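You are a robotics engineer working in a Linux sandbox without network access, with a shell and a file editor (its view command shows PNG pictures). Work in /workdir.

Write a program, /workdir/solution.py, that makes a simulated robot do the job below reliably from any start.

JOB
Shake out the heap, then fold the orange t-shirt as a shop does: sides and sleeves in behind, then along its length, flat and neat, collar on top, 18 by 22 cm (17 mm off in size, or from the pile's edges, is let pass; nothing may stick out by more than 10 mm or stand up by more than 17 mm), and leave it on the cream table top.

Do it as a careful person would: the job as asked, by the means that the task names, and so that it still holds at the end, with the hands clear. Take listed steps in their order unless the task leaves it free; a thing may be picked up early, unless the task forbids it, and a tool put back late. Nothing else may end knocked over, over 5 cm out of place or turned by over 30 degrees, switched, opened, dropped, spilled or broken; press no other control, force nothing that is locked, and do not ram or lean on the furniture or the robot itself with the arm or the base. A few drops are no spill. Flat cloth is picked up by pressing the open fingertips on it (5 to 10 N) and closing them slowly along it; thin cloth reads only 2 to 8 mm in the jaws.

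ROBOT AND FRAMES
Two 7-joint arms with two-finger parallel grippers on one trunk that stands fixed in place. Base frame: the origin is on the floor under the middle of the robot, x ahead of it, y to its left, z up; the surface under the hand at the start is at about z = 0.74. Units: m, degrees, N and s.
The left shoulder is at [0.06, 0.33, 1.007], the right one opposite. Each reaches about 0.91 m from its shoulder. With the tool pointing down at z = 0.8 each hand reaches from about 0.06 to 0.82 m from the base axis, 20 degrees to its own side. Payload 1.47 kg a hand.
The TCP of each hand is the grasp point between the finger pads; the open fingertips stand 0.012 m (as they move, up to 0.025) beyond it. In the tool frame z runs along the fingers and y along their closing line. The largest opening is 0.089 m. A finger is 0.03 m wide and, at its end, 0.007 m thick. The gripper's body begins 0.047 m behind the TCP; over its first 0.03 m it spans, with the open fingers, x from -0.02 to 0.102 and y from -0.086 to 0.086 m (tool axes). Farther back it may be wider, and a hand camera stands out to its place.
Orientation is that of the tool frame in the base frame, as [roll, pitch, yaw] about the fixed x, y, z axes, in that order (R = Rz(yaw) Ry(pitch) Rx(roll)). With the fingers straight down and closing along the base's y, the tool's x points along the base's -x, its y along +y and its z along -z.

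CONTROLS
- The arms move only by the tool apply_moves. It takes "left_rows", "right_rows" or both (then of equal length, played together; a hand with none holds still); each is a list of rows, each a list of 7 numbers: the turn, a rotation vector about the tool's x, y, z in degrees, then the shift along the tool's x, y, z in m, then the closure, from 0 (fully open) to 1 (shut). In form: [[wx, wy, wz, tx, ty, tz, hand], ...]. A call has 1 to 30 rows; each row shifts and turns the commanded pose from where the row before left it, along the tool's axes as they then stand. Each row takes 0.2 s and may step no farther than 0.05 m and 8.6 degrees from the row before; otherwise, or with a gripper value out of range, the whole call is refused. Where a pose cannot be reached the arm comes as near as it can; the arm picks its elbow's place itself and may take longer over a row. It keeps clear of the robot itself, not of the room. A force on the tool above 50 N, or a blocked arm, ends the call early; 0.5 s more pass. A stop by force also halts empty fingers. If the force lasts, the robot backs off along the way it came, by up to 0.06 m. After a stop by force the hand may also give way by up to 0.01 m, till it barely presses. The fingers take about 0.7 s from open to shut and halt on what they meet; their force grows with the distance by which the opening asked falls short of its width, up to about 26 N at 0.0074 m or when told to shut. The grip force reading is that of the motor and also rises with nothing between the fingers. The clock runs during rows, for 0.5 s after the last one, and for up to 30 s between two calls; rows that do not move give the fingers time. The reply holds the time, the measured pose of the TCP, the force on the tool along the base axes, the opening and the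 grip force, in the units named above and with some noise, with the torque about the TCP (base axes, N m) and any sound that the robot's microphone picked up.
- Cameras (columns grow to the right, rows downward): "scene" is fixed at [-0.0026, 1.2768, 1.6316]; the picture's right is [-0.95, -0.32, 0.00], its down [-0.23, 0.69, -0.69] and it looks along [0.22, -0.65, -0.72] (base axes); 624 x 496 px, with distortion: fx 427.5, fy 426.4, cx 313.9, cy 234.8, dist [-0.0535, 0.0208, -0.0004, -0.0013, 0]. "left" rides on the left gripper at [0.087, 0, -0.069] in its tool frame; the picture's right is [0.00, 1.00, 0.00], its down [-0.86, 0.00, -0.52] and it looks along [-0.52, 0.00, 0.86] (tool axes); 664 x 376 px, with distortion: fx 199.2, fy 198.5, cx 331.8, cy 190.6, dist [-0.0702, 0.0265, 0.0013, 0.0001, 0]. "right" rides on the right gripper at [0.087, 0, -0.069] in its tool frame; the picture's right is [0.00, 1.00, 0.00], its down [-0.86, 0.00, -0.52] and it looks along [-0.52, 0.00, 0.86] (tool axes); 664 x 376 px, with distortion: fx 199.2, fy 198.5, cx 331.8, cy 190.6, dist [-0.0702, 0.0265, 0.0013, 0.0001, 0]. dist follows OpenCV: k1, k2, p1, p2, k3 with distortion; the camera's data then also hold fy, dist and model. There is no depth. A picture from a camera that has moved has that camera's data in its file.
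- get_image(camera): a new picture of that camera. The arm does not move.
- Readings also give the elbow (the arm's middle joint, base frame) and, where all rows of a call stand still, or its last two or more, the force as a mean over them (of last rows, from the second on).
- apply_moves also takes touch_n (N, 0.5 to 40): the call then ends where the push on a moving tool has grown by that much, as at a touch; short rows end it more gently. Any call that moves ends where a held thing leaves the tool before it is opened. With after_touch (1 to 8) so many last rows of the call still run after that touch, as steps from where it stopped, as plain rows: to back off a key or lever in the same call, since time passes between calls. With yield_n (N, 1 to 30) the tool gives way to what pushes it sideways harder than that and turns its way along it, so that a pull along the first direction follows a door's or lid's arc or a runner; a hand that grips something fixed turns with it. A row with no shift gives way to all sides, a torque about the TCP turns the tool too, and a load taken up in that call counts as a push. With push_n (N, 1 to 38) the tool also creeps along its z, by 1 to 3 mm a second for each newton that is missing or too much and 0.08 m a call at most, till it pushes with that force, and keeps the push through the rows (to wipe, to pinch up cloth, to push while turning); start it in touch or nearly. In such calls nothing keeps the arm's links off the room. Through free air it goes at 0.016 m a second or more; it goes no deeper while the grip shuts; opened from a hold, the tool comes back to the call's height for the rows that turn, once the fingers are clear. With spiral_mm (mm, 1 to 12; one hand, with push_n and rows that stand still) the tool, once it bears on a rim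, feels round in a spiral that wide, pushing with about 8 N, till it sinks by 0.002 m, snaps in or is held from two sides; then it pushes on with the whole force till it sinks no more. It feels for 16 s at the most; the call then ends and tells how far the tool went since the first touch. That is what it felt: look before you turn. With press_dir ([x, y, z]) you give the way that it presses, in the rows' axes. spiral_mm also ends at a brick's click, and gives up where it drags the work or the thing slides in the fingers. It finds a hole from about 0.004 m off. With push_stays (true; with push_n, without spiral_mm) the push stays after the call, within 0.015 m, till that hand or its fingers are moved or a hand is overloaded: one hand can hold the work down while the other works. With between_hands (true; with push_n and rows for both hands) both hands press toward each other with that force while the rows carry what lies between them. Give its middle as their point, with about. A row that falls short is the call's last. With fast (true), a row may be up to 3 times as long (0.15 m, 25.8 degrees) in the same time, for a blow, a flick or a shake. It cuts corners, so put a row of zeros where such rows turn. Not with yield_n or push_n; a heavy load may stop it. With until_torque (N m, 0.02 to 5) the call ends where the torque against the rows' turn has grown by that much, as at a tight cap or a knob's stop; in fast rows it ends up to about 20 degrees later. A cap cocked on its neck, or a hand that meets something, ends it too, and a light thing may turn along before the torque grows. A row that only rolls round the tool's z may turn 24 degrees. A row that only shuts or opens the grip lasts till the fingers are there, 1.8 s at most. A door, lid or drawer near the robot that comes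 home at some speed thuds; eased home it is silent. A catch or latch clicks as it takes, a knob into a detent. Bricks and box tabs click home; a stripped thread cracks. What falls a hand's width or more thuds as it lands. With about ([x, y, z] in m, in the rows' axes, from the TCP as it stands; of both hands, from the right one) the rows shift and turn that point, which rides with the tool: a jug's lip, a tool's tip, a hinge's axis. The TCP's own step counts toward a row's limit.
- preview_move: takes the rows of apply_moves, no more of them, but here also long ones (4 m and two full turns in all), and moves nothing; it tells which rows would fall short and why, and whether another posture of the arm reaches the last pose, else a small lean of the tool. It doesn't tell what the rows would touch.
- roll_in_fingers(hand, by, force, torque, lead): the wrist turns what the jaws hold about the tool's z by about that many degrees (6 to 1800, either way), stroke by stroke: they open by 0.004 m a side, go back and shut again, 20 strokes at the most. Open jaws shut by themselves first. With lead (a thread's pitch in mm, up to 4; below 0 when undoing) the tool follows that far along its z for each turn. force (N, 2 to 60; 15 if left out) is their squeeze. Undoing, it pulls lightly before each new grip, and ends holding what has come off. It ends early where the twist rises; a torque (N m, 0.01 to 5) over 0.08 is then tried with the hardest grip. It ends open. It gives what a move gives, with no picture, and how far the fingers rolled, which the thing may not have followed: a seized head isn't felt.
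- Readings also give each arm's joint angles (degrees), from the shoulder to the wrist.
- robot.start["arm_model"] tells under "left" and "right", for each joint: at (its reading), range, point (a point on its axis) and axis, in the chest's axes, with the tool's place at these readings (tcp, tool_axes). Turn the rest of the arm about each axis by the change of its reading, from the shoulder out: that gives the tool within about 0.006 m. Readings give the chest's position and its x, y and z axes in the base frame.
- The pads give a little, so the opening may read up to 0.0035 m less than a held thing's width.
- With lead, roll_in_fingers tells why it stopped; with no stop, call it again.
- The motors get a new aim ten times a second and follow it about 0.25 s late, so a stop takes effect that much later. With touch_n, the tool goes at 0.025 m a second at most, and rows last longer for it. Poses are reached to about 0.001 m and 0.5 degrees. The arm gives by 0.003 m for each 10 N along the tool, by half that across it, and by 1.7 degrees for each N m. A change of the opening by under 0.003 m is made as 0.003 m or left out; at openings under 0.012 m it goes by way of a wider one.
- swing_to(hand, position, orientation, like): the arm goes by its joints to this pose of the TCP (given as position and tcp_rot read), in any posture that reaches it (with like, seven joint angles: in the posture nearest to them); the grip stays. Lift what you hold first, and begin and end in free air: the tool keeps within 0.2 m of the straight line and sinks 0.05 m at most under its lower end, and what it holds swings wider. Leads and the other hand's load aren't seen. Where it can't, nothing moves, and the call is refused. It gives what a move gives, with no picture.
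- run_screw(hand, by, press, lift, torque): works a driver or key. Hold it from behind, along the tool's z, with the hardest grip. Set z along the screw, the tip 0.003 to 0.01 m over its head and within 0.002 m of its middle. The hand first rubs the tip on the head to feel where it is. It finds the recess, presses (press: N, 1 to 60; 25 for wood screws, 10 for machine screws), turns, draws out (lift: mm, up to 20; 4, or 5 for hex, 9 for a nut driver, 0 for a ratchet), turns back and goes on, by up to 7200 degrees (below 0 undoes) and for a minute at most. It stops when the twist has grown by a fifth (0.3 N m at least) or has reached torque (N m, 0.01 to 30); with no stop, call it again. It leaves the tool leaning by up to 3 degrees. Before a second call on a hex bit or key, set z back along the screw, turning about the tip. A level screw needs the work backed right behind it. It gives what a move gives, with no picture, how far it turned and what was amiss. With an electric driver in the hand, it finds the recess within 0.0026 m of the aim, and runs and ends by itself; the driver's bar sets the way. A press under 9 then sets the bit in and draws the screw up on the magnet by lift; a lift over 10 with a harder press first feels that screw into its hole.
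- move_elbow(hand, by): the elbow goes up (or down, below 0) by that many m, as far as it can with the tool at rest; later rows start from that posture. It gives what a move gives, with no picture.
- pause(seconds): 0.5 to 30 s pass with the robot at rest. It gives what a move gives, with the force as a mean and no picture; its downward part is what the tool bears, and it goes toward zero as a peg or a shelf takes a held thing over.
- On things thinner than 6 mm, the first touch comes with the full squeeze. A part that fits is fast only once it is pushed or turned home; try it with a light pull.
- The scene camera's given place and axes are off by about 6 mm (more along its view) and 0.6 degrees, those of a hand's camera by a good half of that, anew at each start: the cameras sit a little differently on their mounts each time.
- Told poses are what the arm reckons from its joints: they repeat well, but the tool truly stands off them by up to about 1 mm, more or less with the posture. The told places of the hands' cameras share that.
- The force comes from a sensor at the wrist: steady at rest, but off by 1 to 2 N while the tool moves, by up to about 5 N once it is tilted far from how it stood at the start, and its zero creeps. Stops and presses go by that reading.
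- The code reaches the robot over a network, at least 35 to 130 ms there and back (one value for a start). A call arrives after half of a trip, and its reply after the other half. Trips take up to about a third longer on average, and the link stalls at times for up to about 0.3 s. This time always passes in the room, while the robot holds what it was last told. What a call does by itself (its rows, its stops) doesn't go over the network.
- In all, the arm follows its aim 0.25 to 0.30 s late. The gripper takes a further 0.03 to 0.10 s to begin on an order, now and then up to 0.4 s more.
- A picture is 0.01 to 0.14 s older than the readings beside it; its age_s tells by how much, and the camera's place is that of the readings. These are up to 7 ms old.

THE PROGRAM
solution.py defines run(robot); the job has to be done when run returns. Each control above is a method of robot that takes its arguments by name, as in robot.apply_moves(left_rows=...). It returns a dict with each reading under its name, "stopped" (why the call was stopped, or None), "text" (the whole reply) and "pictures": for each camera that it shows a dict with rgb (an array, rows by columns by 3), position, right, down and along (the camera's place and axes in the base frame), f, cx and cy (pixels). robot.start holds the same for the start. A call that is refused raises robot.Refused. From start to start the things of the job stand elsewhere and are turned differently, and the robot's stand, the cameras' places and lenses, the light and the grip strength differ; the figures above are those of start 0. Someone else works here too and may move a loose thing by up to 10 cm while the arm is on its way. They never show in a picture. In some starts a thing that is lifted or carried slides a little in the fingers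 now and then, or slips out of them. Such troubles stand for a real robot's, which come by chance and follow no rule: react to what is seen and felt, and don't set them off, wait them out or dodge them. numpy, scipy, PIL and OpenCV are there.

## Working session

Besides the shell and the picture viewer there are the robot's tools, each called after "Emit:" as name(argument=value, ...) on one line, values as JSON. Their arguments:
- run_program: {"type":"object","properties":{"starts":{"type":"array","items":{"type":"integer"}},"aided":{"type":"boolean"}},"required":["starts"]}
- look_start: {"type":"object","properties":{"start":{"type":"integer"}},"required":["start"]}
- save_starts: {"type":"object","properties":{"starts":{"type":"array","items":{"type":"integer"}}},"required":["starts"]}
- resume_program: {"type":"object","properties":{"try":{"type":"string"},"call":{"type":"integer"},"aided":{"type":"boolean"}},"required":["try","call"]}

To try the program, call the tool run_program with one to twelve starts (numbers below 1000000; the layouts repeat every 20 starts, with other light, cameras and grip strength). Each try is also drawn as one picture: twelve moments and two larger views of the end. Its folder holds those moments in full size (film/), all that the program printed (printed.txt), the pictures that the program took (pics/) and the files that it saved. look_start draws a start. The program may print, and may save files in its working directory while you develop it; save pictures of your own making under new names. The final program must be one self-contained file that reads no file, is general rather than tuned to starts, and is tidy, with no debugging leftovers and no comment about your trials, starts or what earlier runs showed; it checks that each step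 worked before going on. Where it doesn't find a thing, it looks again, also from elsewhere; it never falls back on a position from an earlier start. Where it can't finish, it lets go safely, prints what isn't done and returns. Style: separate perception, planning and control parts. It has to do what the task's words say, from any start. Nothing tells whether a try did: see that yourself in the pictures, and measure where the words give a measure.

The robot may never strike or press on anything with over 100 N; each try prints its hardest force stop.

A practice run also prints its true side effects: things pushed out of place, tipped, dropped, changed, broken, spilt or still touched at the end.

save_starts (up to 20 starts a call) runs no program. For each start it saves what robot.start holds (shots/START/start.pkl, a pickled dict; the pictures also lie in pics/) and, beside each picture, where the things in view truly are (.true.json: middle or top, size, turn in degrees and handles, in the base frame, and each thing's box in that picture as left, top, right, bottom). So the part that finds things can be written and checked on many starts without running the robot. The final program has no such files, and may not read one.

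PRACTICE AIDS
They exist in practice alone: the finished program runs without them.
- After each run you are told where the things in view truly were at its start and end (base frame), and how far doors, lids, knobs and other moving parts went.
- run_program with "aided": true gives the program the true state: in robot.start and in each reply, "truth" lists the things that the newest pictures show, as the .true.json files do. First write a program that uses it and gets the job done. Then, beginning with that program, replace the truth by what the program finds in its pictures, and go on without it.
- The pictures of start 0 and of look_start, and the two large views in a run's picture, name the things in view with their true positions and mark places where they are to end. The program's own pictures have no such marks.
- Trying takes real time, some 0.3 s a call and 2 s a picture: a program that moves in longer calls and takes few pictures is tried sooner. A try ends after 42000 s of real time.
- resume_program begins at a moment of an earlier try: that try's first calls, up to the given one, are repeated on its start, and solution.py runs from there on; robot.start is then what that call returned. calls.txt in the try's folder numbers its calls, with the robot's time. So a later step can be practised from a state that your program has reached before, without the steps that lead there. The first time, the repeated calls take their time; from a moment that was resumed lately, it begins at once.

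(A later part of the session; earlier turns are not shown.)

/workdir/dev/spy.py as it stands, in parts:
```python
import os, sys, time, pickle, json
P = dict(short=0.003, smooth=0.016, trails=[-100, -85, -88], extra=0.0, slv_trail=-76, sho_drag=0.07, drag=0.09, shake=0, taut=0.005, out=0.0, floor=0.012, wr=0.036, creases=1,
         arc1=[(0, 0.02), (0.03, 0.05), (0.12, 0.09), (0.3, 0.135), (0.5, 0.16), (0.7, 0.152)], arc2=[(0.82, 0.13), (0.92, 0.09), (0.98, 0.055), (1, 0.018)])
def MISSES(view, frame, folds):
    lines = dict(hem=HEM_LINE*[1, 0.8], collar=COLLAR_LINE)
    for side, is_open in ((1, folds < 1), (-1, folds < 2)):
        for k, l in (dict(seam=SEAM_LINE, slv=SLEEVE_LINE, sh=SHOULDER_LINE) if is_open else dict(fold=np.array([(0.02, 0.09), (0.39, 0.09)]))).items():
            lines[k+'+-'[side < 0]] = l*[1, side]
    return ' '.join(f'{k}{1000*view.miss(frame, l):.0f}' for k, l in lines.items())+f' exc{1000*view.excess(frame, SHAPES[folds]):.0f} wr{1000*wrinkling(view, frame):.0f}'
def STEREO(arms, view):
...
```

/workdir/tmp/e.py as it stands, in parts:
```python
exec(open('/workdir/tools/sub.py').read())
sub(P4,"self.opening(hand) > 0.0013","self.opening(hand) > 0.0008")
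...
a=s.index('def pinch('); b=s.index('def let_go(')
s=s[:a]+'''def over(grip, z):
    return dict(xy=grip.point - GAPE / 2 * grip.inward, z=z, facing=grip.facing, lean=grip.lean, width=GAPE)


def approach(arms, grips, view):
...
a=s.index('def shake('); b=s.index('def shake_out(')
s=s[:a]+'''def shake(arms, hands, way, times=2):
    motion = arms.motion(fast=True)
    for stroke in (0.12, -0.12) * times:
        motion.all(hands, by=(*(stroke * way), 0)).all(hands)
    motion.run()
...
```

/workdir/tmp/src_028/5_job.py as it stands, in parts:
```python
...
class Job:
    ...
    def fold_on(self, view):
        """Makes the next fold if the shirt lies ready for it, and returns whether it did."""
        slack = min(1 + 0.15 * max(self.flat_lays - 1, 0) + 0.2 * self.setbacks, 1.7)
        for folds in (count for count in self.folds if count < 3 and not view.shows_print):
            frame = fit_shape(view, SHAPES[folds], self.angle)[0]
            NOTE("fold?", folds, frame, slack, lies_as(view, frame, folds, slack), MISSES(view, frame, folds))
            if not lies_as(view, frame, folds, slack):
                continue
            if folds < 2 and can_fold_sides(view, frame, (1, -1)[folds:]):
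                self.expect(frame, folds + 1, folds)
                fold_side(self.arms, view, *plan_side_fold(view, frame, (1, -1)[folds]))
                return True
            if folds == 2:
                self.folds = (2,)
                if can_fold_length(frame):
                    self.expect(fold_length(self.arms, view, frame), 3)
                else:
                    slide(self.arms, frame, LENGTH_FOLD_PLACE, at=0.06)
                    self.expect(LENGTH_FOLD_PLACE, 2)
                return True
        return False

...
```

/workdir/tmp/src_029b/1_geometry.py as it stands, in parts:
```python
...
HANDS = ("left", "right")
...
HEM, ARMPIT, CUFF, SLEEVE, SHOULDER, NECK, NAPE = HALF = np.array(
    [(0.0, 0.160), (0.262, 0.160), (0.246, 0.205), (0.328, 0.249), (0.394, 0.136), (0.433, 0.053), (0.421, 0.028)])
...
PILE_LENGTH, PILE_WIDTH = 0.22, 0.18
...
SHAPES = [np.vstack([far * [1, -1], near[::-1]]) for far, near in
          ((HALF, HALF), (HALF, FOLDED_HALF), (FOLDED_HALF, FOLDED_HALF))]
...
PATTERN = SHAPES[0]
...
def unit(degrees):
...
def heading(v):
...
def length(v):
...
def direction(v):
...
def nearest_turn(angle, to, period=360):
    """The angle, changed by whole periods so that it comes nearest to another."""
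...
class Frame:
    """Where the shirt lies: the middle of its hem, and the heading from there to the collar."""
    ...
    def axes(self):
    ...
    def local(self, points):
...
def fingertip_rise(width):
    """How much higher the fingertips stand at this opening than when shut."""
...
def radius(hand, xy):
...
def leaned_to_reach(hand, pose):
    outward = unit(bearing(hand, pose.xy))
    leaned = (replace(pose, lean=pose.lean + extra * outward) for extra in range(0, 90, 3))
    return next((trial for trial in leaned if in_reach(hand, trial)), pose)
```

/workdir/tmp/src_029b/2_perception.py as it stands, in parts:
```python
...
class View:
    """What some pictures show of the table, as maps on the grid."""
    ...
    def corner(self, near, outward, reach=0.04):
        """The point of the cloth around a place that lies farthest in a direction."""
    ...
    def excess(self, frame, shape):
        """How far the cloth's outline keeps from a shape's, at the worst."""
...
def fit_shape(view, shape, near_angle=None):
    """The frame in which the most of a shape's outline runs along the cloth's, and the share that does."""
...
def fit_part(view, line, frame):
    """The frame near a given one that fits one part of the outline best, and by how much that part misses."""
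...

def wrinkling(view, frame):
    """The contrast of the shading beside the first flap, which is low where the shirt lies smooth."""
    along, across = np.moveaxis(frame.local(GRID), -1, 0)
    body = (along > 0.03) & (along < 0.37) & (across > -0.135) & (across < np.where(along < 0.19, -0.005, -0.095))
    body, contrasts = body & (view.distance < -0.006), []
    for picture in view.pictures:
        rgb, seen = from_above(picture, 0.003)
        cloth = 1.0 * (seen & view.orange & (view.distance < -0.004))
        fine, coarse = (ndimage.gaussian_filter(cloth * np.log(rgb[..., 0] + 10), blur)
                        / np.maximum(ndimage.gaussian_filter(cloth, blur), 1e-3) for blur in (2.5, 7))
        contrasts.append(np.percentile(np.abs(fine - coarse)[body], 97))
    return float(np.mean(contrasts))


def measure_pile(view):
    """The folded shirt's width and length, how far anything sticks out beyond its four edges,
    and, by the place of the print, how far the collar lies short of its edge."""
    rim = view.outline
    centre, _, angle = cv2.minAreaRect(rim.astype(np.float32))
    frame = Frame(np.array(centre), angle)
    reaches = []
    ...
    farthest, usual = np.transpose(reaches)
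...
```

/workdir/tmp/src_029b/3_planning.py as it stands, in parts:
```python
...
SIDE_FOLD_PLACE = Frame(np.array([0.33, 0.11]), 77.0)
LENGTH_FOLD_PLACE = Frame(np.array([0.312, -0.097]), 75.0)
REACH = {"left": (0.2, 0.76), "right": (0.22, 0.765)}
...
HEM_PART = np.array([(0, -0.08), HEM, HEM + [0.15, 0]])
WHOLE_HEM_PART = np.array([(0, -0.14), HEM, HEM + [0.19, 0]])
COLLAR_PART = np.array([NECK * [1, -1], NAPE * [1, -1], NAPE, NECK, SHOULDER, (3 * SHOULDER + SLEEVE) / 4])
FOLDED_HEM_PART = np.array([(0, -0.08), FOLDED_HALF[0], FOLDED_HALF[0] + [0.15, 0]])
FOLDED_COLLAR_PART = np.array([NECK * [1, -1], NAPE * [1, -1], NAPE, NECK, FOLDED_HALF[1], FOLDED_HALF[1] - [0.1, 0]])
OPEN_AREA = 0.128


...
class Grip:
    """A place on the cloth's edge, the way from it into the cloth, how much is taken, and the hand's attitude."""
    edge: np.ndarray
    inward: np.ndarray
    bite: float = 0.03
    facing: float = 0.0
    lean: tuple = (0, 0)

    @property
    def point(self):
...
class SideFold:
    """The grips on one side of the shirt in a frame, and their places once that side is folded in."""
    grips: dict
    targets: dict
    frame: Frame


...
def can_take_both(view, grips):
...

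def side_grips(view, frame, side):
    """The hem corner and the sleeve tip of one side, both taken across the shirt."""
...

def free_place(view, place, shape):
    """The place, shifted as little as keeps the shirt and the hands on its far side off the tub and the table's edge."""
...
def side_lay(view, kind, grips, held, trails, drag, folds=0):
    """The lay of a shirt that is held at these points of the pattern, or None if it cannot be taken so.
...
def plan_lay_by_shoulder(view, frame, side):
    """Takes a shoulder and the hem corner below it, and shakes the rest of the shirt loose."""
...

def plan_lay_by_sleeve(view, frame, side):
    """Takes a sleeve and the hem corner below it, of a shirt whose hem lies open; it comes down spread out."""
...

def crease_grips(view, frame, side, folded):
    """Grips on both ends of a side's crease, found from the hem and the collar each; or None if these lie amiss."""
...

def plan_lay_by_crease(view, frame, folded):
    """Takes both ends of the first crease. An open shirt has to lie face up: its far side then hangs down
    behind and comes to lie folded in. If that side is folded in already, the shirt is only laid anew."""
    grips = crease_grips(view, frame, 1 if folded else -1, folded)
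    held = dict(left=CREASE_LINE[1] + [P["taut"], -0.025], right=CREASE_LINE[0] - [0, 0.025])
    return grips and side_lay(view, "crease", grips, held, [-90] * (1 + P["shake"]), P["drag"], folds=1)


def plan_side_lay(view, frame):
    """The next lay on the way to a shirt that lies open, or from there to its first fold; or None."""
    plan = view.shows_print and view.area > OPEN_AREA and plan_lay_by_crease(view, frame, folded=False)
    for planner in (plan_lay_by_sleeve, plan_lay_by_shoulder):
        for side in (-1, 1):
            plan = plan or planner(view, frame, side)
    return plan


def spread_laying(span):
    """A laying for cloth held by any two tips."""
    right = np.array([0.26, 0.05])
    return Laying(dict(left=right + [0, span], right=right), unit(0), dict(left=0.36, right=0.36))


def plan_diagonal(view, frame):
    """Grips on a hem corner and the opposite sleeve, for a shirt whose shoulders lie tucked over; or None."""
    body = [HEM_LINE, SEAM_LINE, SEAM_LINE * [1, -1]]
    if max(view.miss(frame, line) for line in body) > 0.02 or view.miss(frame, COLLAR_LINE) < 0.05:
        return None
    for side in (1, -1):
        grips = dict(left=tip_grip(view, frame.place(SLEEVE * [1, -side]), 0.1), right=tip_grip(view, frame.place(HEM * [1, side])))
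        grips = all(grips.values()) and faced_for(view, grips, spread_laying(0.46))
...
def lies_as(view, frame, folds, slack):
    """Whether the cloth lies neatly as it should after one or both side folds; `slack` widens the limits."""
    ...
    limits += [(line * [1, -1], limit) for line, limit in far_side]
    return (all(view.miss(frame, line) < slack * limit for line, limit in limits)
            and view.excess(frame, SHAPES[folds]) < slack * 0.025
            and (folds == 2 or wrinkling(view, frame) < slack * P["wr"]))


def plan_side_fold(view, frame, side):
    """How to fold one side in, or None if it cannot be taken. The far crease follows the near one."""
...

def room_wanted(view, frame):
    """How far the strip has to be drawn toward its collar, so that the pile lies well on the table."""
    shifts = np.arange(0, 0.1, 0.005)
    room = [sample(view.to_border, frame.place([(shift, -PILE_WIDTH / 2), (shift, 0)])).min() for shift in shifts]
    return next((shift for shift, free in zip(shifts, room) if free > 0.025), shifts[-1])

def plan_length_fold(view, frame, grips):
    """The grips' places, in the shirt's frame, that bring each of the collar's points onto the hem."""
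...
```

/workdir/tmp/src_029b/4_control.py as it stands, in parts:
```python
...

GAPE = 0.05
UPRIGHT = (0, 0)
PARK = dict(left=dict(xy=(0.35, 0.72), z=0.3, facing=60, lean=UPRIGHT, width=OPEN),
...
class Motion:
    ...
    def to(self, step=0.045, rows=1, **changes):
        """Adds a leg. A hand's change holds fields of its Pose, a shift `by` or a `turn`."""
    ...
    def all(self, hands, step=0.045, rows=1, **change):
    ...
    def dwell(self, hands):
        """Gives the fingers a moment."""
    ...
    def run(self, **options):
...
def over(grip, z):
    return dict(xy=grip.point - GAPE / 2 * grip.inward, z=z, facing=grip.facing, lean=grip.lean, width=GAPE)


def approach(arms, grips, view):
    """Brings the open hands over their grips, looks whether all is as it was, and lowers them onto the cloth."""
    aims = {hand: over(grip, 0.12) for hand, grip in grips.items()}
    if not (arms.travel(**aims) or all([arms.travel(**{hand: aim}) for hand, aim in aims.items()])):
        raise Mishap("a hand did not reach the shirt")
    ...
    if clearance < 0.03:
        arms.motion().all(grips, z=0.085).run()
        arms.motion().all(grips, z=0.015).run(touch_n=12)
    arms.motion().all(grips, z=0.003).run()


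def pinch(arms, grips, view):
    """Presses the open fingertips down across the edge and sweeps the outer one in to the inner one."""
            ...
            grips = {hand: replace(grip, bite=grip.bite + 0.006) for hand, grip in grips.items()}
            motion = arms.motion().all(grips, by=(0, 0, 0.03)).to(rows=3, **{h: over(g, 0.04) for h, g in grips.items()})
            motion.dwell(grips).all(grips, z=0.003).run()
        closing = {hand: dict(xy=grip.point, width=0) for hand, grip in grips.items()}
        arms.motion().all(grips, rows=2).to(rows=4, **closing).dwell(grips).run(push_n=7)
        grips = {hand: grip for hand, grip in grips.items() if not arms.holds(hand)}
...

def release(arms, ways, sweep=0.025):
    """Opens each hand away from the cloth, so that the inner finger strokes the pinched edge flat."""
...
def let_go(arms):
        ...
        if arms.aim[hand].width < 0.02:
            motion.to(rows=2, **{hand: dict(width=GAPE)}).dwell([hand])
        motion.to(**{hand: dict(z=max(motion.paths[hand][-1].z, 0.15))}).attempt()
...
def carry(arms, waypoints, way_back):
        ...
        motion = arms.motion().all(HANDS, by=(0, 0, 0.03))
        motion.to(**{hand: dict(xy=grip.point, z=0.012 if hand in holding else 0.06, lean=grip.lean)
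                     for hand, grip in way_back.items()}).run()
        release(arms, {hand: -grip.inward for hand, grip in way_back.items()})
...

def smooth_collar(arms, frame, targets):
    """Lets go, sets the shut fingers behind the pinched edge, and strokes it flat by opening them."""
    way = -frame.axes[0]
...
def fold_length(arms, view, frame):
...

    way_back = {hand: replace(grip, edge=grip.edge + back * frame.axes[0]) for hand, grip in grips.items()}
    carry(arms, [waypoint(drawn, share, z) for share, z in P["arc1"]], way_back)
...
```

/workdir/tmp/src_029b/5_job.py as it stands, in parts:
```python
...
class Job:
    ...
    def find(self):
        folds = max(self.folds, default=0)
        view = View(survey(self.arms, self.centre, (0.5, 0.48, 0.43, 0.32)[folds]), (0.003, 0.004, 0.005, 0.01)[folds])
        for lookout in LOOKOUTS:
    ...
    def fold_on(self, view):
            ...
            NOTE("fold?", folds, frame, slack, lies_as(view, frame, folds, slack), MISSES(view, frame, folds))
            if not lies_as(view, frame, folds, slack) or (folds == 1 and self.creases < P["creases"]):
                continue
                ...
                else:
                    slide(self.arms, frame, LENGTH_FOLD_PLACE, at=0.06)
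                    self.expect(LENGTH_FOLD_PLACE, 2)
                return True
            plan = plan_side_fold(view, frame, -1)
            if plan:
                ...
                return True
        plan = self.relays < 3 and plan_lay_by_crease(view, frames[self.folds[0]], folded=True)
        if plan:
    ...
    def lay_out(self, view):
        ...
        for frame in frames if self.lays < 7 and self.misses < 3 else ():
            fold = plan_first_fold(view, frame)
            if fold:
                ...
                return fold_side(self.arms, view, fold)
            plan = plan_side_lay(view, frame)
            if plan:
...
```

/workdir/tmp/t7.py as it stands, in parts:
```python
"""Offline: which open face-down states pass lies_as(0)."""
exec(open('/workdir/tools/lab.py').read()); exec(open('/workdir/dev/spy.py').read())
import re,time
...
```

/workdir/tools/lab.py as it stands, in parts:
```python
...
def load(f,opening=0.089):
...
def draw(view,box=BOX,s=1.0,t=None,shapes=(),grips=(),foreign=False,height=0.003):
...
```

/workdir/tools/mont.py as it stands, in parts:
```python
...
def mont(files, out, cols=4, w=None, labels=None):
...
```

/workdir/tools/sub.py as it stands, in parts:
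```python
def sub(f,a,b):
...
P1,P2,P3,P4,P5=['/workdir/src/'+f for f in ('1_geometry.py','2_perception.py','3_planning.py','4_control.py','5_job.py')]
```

View /workdir/start0/pics/000_scene.png

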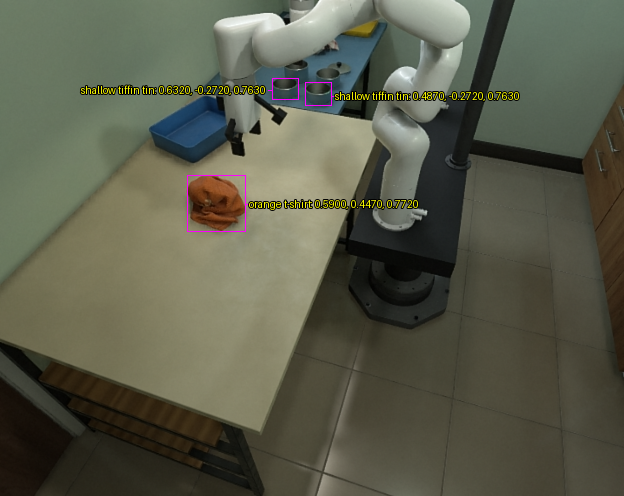

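```bash
cd /workdir; cat > tmp/e1.py <<'E'
exec(open('/workdir/tools/sub.py').read())
import re
def cut(f,a,b):
    s=open(f).read(); i=s.index(a); j=s.index(b,i); open(f,'w').write(s[:i]+s[j:])
def put(f,a,b,new):
    s=open(f).read(); i=s.index(a); j=s.index(b,i); open(f,'w').write(s[:i]+new+s[j:])
sub(P1,"for extra in range(0, 90, 3))","for extra in np.arange(0, 90, 1.5))")
cut(P2,"def wrinkling","def measure_pile")
sub(P3,"LENGTH_FOLD_PLACE = Frame(np.array([0.312, -0.097]), 75.0)","LENGTH_FOLD_PLACE = Frame(np.array([0.305, -0.122]), 81.0)")
sub(P3,"WHOLE_HEM_PART = np.array([(0, -0.14), HEM, HEM + [0.19, 0]])\n","")
sub(P3,"OPEN_AREA = 0.128\n","")
sub(P3,'''how much is taken, and the hand's attitude."""
    edge: np.ndarray
    inward: np.ndarray
    bite: float = 0.03
    facing: float = 0.0
    lean: tuple = (0, 0)
''','''how much is taken, the heading of the
    hand's camera, and how wide the fingers are set down."""
    edge: np.ndarray
    inward: np.ndarray
    bite: float = 0.03
    facing: float = 0.0
    gape: float = 0.05
''')
cut(P3,"def side_grips","def free_place")
cut(P3,"def plan_lay_by_sleeve","def crease_grips")
put(P3,"def crease_grips","def spread_laying",'''def plan_lay_by_crease(view, frame, folded):
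    """Takes both ends of the first crease, found from the collar and the hem each. An open shirt has to lie
    face up: its far side then hangs down behind and comes to lie folded in. If that side is folded in
    already, the shirt is only laid anew."""
    side, lines = (1, (FOLDED_COLLAR_PART, FOLDED_HEM_PART)) if folded else (-1, (COLLAR_PART, HEM_PART))
    ends = dict(left=np.array([0.39, PILE_WIDTH / 2 + P["out"]]), right=np.array([0.03, PILE_WIDTH / 2]))
    grips = {}
    for hand, line in zip(HANDS, lines):
        part, miss = fit_part(view, line * [1, side], frame)
        NOTE("crease?", hand, side, folded, round(miss, 3))
        if miss > P["cmiss"]:
            return None
        place, inward = part.place(ends[hand] * [1, side]), -side * part.axes[1]
        edge = view.edge(place - 0.005 * inward, -inward, 0.025) if folded else place
        grips[hand] = Grip(edge, inward, P["bite"], gape=2 * P["bite"])
    if not 0.29 < length(grips["left"].edge - grips["right"].edge) < 0.375:
        return None
    held = dict(left=np.array([0.39 + P["taut"], PILE_WIDTH / 2 - P["bite"]]), right=ends["right"] - [0, P["bite"]])
    return side_lay(view, "crease", grips, held, [-90] * (1 + P["shake"]), P["drag"], folds=1)


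def plan_side_lay(view, frame):
    """The next lay on the way to the first fold, or None. Taking the far side turns the shirt over."""
    plan = view.shows_print and plan_lay_by_crease(view, frame, folded=False)
    for side in (1, -1) if view.shows_print else (-1, 1):
        plan = plan or plan_lay_by_shoulder(view, frame, side)
    return plan


''')
sub(P3,'''    return (all(view.miss(frame, line) < slack * limit for line, limit in limits)
            and view.excess(frame, SHAPES[folds]) < slack * 0.025
            and (folds == 2 or wrinkling(view, frame) < slack * P["wr"]))
''','''    return (all(view.miss(frame, line) < slack * limit for line, limit in limits)
            and view.excess(frame, SHAPES[folds]) < slack * 0.025)
''')
put(P3,"def plan_side_fold","def room_wanted",'''def plan_side_fold(view, frame):
    """How to fold the far side in by its sleeve tip and hem corner, or None if they cannot be taken.
    The far crease follows the near one."""
    (along, inward), facing = frame.axes, nearest_turn(frame.angle, 0)
    hem = view.corner(frame.place(HEM * [1, -1]), direction(-inward - along))
    sleeve = view.corner(frame.place(SLEEVE * [1, -1]), direction(0.6 * along - inward), 0.07)
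    grips = dict(left=Grip(view.edge(sleeve - 0.005 * along, -inward), inward, facing=facing),
                 right=Grip(view.edge(hem + 0.014 * along, -inward), inward, facing=facing))
    targets = {}
    for hand, bulge in zip(HANDS, (0.005, 0.002)):
        level, across = frame.local(grips[hand].point)
        near = frame.local(view.edge(frame.place([max(level, 0.05), PILE_WIDTH / 2]), inward))[1]
        targets[hand] = frame.place([level, 2 * (near - PILE_WIDTH - bulge) - across])
    usable = (abs(nearest_turn(frame.angle - SIDE_FOLD_PLACE.angle, 0)) < 25 and can_take_both(view, grips)
              and frame.local(grips["left"].edge)[1] < -0.2)
    return SideFold(grips, targets) if usable else None


def shoulder_grips(view, frame):
    """Both corners of the strip's collar end, with the cameras turned away from each other.
    The left one is taken square to the shoulder's slope, which spares its wrist."""
    grips = {}
    for hand, across, twist, camera in (("left", 0.078, P["twist"], 90), ("right", -0.069, 0, -90)):
        outward = unit(frame.angle + twist)
        edge = view.edge(frame.place([0.425, across]), frame.axes[0], 0.025)
        grips[hand] = Grip(edge, -outward, 0.04, nearest_turn(frame.angle + twist + camera, -90))
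    return grips


def can_fold_length(frame):
    return (radius("right", frame.place([0.41, -0.07])) < 0.724 and radius("left", frame.place([0.385, 0.065])) > 0.232
            and abs(nearest_turn(frame.angle - LENGTH_FOLD_PLACE.angle, 0)) < 8
            and length(frame.origin - LENGTH_FOLD_PLACE.origin) < 0.04)


''')
sub(P3,'''    """The grips on one side of the shirt in a frame, and their places once that side is folded in."""
    grips: dict
    targets: dict
    frame: Frame
''','''    """The grips on one side of the shirt, and their places once that side is folded in."""
    grips: dict
    targets: dict
''')
sub(P3,"shifts = np.arange(0, 0.1, 0.005)","shifts = np.arange(0, 0.115, 0.005)")
sub(P3,"if free > 0.025), shifts[-1])","if free > 0.035), shifts[-1])")

sub(P4,"GAPE = 0.05\n","")
sub(P4,'''    return dict(xy=grip.point - GAPE / 2 * grip.inward, z=z, facing=grip.facing, lean=grip.lean, width=GAPE)
''','''    """The aim that puts the open fingertips this high over a grip."""
    return dict(xy=grip.point - grip.gape / 2 * grip.inward, z=z - fingertip_rise(grip.gape), facing=grip.facing,
                lean=UPRIGHT, width=grip.gape)


def all_over(grips, z):
    return {hand: over(grip, z) for hand, grip in grips.items()}
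''')
sub(P4,"    aims = {hand: over(grip, 0.12) for hand, grip in grips.items()}\n","    aims = all_over(grips, 0.122)\n")
sub(P4,'''        arms.motion().all(grips, z=0.085).run()
        arms.motion().all(grips, z=0.015).run(touch_n=12)
    arms.motion().all(grips, z=0.003).run()
''','''        arms.motion().to(**all_over(grips, 0.087)).run()
        arms.motion().to(**all_over(grips, 0.017)).run(touch_n=12)
    arms.motion().to(**all_over(grips, 0.0047)).run()
''')
sub(P4,'''            motion = arms.motion().all(grips, by=(0, 0, 0.03)).to(rows=3, **{h: over(g, 0.04) for h, g in grips.items()})
            motion.dwell(grips).all(grips, z=0.003).run()
        closing = {hand: dict(xy=grip.point, width=0) for hand, grip in grips.items()}
''','''            motion = arms.motion().all(grips, by=(0, 0, 0.03)).to(rows=3, **all_over(grips, 0.04))
            motion.dwell(grips).to(**all_over(grips, 0.0047)).run()
        closing = {hand: dict(xy=grip.point, z=0.003, width=0) for hand, grip in grips.items()}
''')
sub(P4,"def release(arms, ways, sweep=0.025):","def release(arms, ways, sweep=0.03):")
sub(P4,"**{hand: dict(width=GAPE)})","**{hand: dict(width=0.05)})")
sub(P4,'''        motion.to(**{hand: dict(xy=grip.point, z=0.012 if hand in holding else 0.06, lean=grip.lean)
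''','''        motion.to(**{hand: dict(xy=grip.point, z=0.012 if hand in holding else 0.06, facing=grip.facing, lean=UPRIGHT)
''')
put(P4,"def smooth_collar","    way_back = {hand: replace",'''def smooth_collar(arms, ends, ways):
    """Lets go, sets the shut fingers behind the pinched edge, and strokes it flat by opening them."""
    def moved(far, up=0.0, **change):
        return {hand: dict(by=(*(far * way), up), **change) for hand, way in ways.items()}

    motion = arms.motion().to(rows=2, **moved(0.008, 0.003, width=0.03)).dwell(HANDS).all(HANDS, by=(0, 0, 0.05))
    motion.to(rows=2, **{hand: dict(xy=ends[hand] - 0.032 * way, width=0) for hand, way in ways.items()})
    motion.all(HANDS, z=P["smooth"])
    for width in np.linspace(0.014, 0.084, 6):
        motion.to(**moved(0.007, z=P["smooth"] - fingertip_rise(width), width=width))
    motion.dwell(HANDS).all(HANDS, by=(0, 0, 0.09)).run()


def fold_length(arms, view, frame):
    """Lays the strip's collar end over onto the hem, first drawing it back from the table's end if need be."""
    grips = shoulder_grips(view, frame)
    targets, back = plan_length_fold(view, frame, grips), room_wanted(view, frame)
    NOTE("back", back)
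    pinch(arms, grips, view)
    drawn = Frame(frame.place([back, 0]), frame.angle)
    starts = {hand: frame.local(grip.point) for hand, grip in grips.items()}
    twists = {hand: nearest_turn(heading(-grip.inward) - frame.angle, 0) for hand, grip in grips.items()}

    def waypoint(frame, share, z):
        strain = back * max(1 - 2 * share, 0)
        return {hand: dict(xy=frame.place(starts[hand] + share * (targets[hand] - starts[hand])), z=z,
                           facing=grip.facing + twists[hand] * (8 * strain - 2 * share), lean=250 * strain * frame.axes[0])
                for hand, grip in grips.items()}

''')
sub(P4,"    smooth_collar(arms, frame, targets)\n",'''    smooth_collar(arms, {hand: frame.place(targets[hand]) for hand in HANDS},
                  {hand: -unit(frame.angle - twists[hand]) for hand in HANDS})
''')
sub(P5,'''            if not lies_as(view, frame, folds, slack) or (folds == 1 and self.creases < P["creases"]):''','''            if not lies_as(view, frame, folds, slack):''')
sub(P5,"plan_side_fold(view, frame, -1)","plan_side_fold(view, frame)")
sub(P5,"at=0.06)","at=0.075)")
sub(P5,"plan = self.relays < 3 and","plan = self.relays < P[\"relays\"] and")
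cut(P5,"            fold = plan_first_fold","            plan = plan_side_lay")
sub(P5,"(0.003, 0.004, 0.005, 0.01)[folds]","(0.003, 0.004, 0.005, 0.018)[folds]")
sub('/workdir/dev/spy.py'," wr{1000*wrinkling(view, frame):.0f}'","'")
sub('/workdir/dev/spy.py',"P = dict(short=0.003, smooth=0.016, trails=[-100, -85, -88], extra=0.0, slv_trail=-76, sho_drag=0.07, drag=0.09, shake=0, taut=0.005, out=0.0, floor=0.012, wr=0.036, creases=1,",
 "P = dict(short=0.007, smooth=0.016, trails=[-100, -85, -88], sho_drag=0.07, drag=0.07, shake=0, taut=0.012, out=0.006, floor=0.012, cmiss=0.02, bite=0.035, twist=22, relays=1,")
E
python3 tmp/e1.py && grep -n "lean" src/3_planning.py src/4_control.py | cut -c1-150; cat > tmp/t3.py <<'E'
"""Offline: what the planner would do at each survey of a run."""
exec(open('/workdir/tools/lab.py').read()); exec(open('/workdir/dev/spy.py').read())
import re,time
ims=[];lab=[]; notes=[]
def NOTE(*a): notes.append(a)
for d in sum((runs(int(r)) for r in sys.argv[1].split(',')),[]):
    no=d.split('start')[-1]
    if len(sys.argv)>2 and no not in sys.argv[2:]: continue
    lines=open(d+'/log.txt').read().split('\n'); last=[]; out=[]; angle=None; prev=''
    for i,l in enumerate(lines):
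        m=re.match(r'(\d+) pic left',l)
        if m: last.append(int(m[1]))
        if l.startswith('## side'): angle=75; prev=l.split()[3]
        if l.startswith(('## shake','## diag')): angle=None; prev='D'
        if l.startswith('## first'): prev='first'
        if l.startswith('## state') and prev in os.environ.get('PREV','shoulder False').split() and len(last)>2 and not re.match(r'## state \([123]',l):
            L=[load(d+f'/p{k:03d}_left.pkl') for k in last[-2:]]; v=View([x[0] for x in L]); r='shake'; gr=None; notes.clear()
            frames=[fit_shape(v,PATTERN,a)[0] for a in dict.fromkeys([angle,None]) if v.area>0.055]
            for f in frames:
                p=plan_side_lay(v,f)
                if p: gr=p.grips; r=p.kind[:3]+('n' if p.grips['left'].point[0]<0.42 else 'f'); break
                gr=plan_diagonal(v,f)
                if gr: r='diag'; break
            ms=','.join('%.0f'%(1000*a[-1]) for a in notes[:2])
            out.append(f'{last[-1]}:{r} {ms}')
            ims.append(draw(v,box=(0.18,0.74,0.0,0.63),s=float(os.environ.get('S',0.75)),grips=gr.values() if gr else (),t=L[-1][1])); lab.append(f'{no}@{last[-1]} {r[:9]} {ms}')
    print(no,' | '.join(out),flush=True)
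mont(ims,'/workdir/tmp/a.png',int(os.environ.get('COLS',8)),None,lab)
E
time python3 tmp/t3.py 29,25
```

```text
src/4_control.py:6:PARK = dict(left=dict(xy=(0.35, 0.72), z=0.3, facing=60, lean=UPRIGHT, width=OPEN),
src/4_control.py:7:            right=dict(xy=(0.3, -0.25), z=0.3, facing=30, lean=UPRIGHT, width=OPEN))
src/4_control.py:32:                goal = leaned_to_reach(hand, goal)
src/4_control.py:34:            angle = np.hypot(goal.facing - start.facing, length(goal.lean - start.lean))
src/4_control.py:81:        lean = direction(along[:2]) * np.degrees(np.arccos(np.clip(-along[2], -1, 1)))
src/4_control.py:82:        upright = Rotation.from_rotvec([-lean[1], lean[0], 0], degrees=True) * rotation
src/4_control.py:85:        return Pose(tip[:2], tip[2] - TABLE_Z, facing, lean, width)
src/4_control.py:171:    arms.travel(**{hand: dict(xy=xy, z=height - 0.11, facing=facing, lean=10 * unit(facing), width=OPEN)})
src/4_control.py:191:                lean=UPRIGHT, width=grip.gape)
src/4_control.py:246:            motion.to(**{hand: dict(xy=spot, lean=UPRIGHT)}).to(**{hand: dict(z=0.04, lean=UPRIGHT)})
src/4_control.py:264:                       lean=UPRIGHT, **change) for hand in HANDS}
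src/4_control.py:310:    arms.motion().to(left=dict(z=0.24)).to(left=dict(xy=(0.42, 0.2), z=0.54, facing=0, lean=UPRIGHT)).run()
src/4_control.py:312:    arms.motion().to(left=dict(xy=(0.40, 0.08))).to(left=dict(xy=(0.40, 0.60), z=0.036, lean=UPRIGHT)
src/4_control.py:331:        motion.to(**{hand: dict(xy=grip.point, z=0.012 if hand in holding else 0.06, facing=grip.facing, lean=UPRIGHT)
src/4_control.py:341:    arc = [{hand: dict(xy=grip.point + (1 - np.cos(t)) / 2 * (targets[hand] - grip.point), lean=UPRIGHT,
src/4_control.py:353:                                  lean=UPRIGHT, width=OPEN)):
src/4_control.py:386:                           facing=grip.facing + twists[hand] * (8 * strain - 2 * share), lean=250 * strain * frame.axes[0])
0 80:shof 12,20
2 58:cref 2,3
4 81:shake 21,44 | 165:shof 
5 57:cref 7,3
6 78:shof 10,23 | 96:shof  | 112:cref 17,3
7 80:cref 17,2 | 98:shof 
9 53:cref 10,10 | 71:shof 
12 53:cref 4,11
13 81:cref 11,2 | 99:shof  | 128:cref 2,3
16 51:cref 13,3
17 60:shof 9,39 | 76:shake  | 116:shof  | 176:shake 
18 149:shof  | 167:cref 5,6
0 63:cref 14,12 | 200:shake 14,3 | 214:cref 9,4
1 63:cref 6,4 | 77:cref 4,6
2 47:shof  | 111:shof  | 182:cref 11,4 | 190:shake 11,4 | 204:cref 10,6
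3 63:cref 14,3
4 63:cref 12,5 | 76:cref 12,7 | 90:cref 6,6
5 47:cref 5,7
7 63:cref 8,4 | 100:cref 3,3 | 114:shof  | 143:shof  | 157:shake  | 174:shake  | 182:shake 
8 47:cref 5,9 | 61:shof 
9 43:cref 2,12 | 57:shof 
10 47:shof 13,21 | 61:shof  | 75:cref 13,4 | 162:shof 
12 47:cref 9,2 | 137:shof 
17 47:cref 4,2 | 114:shof  | 181:cref 13,3
real	1m54.031s
user	1m38.217s
sys	0m11.060s
```

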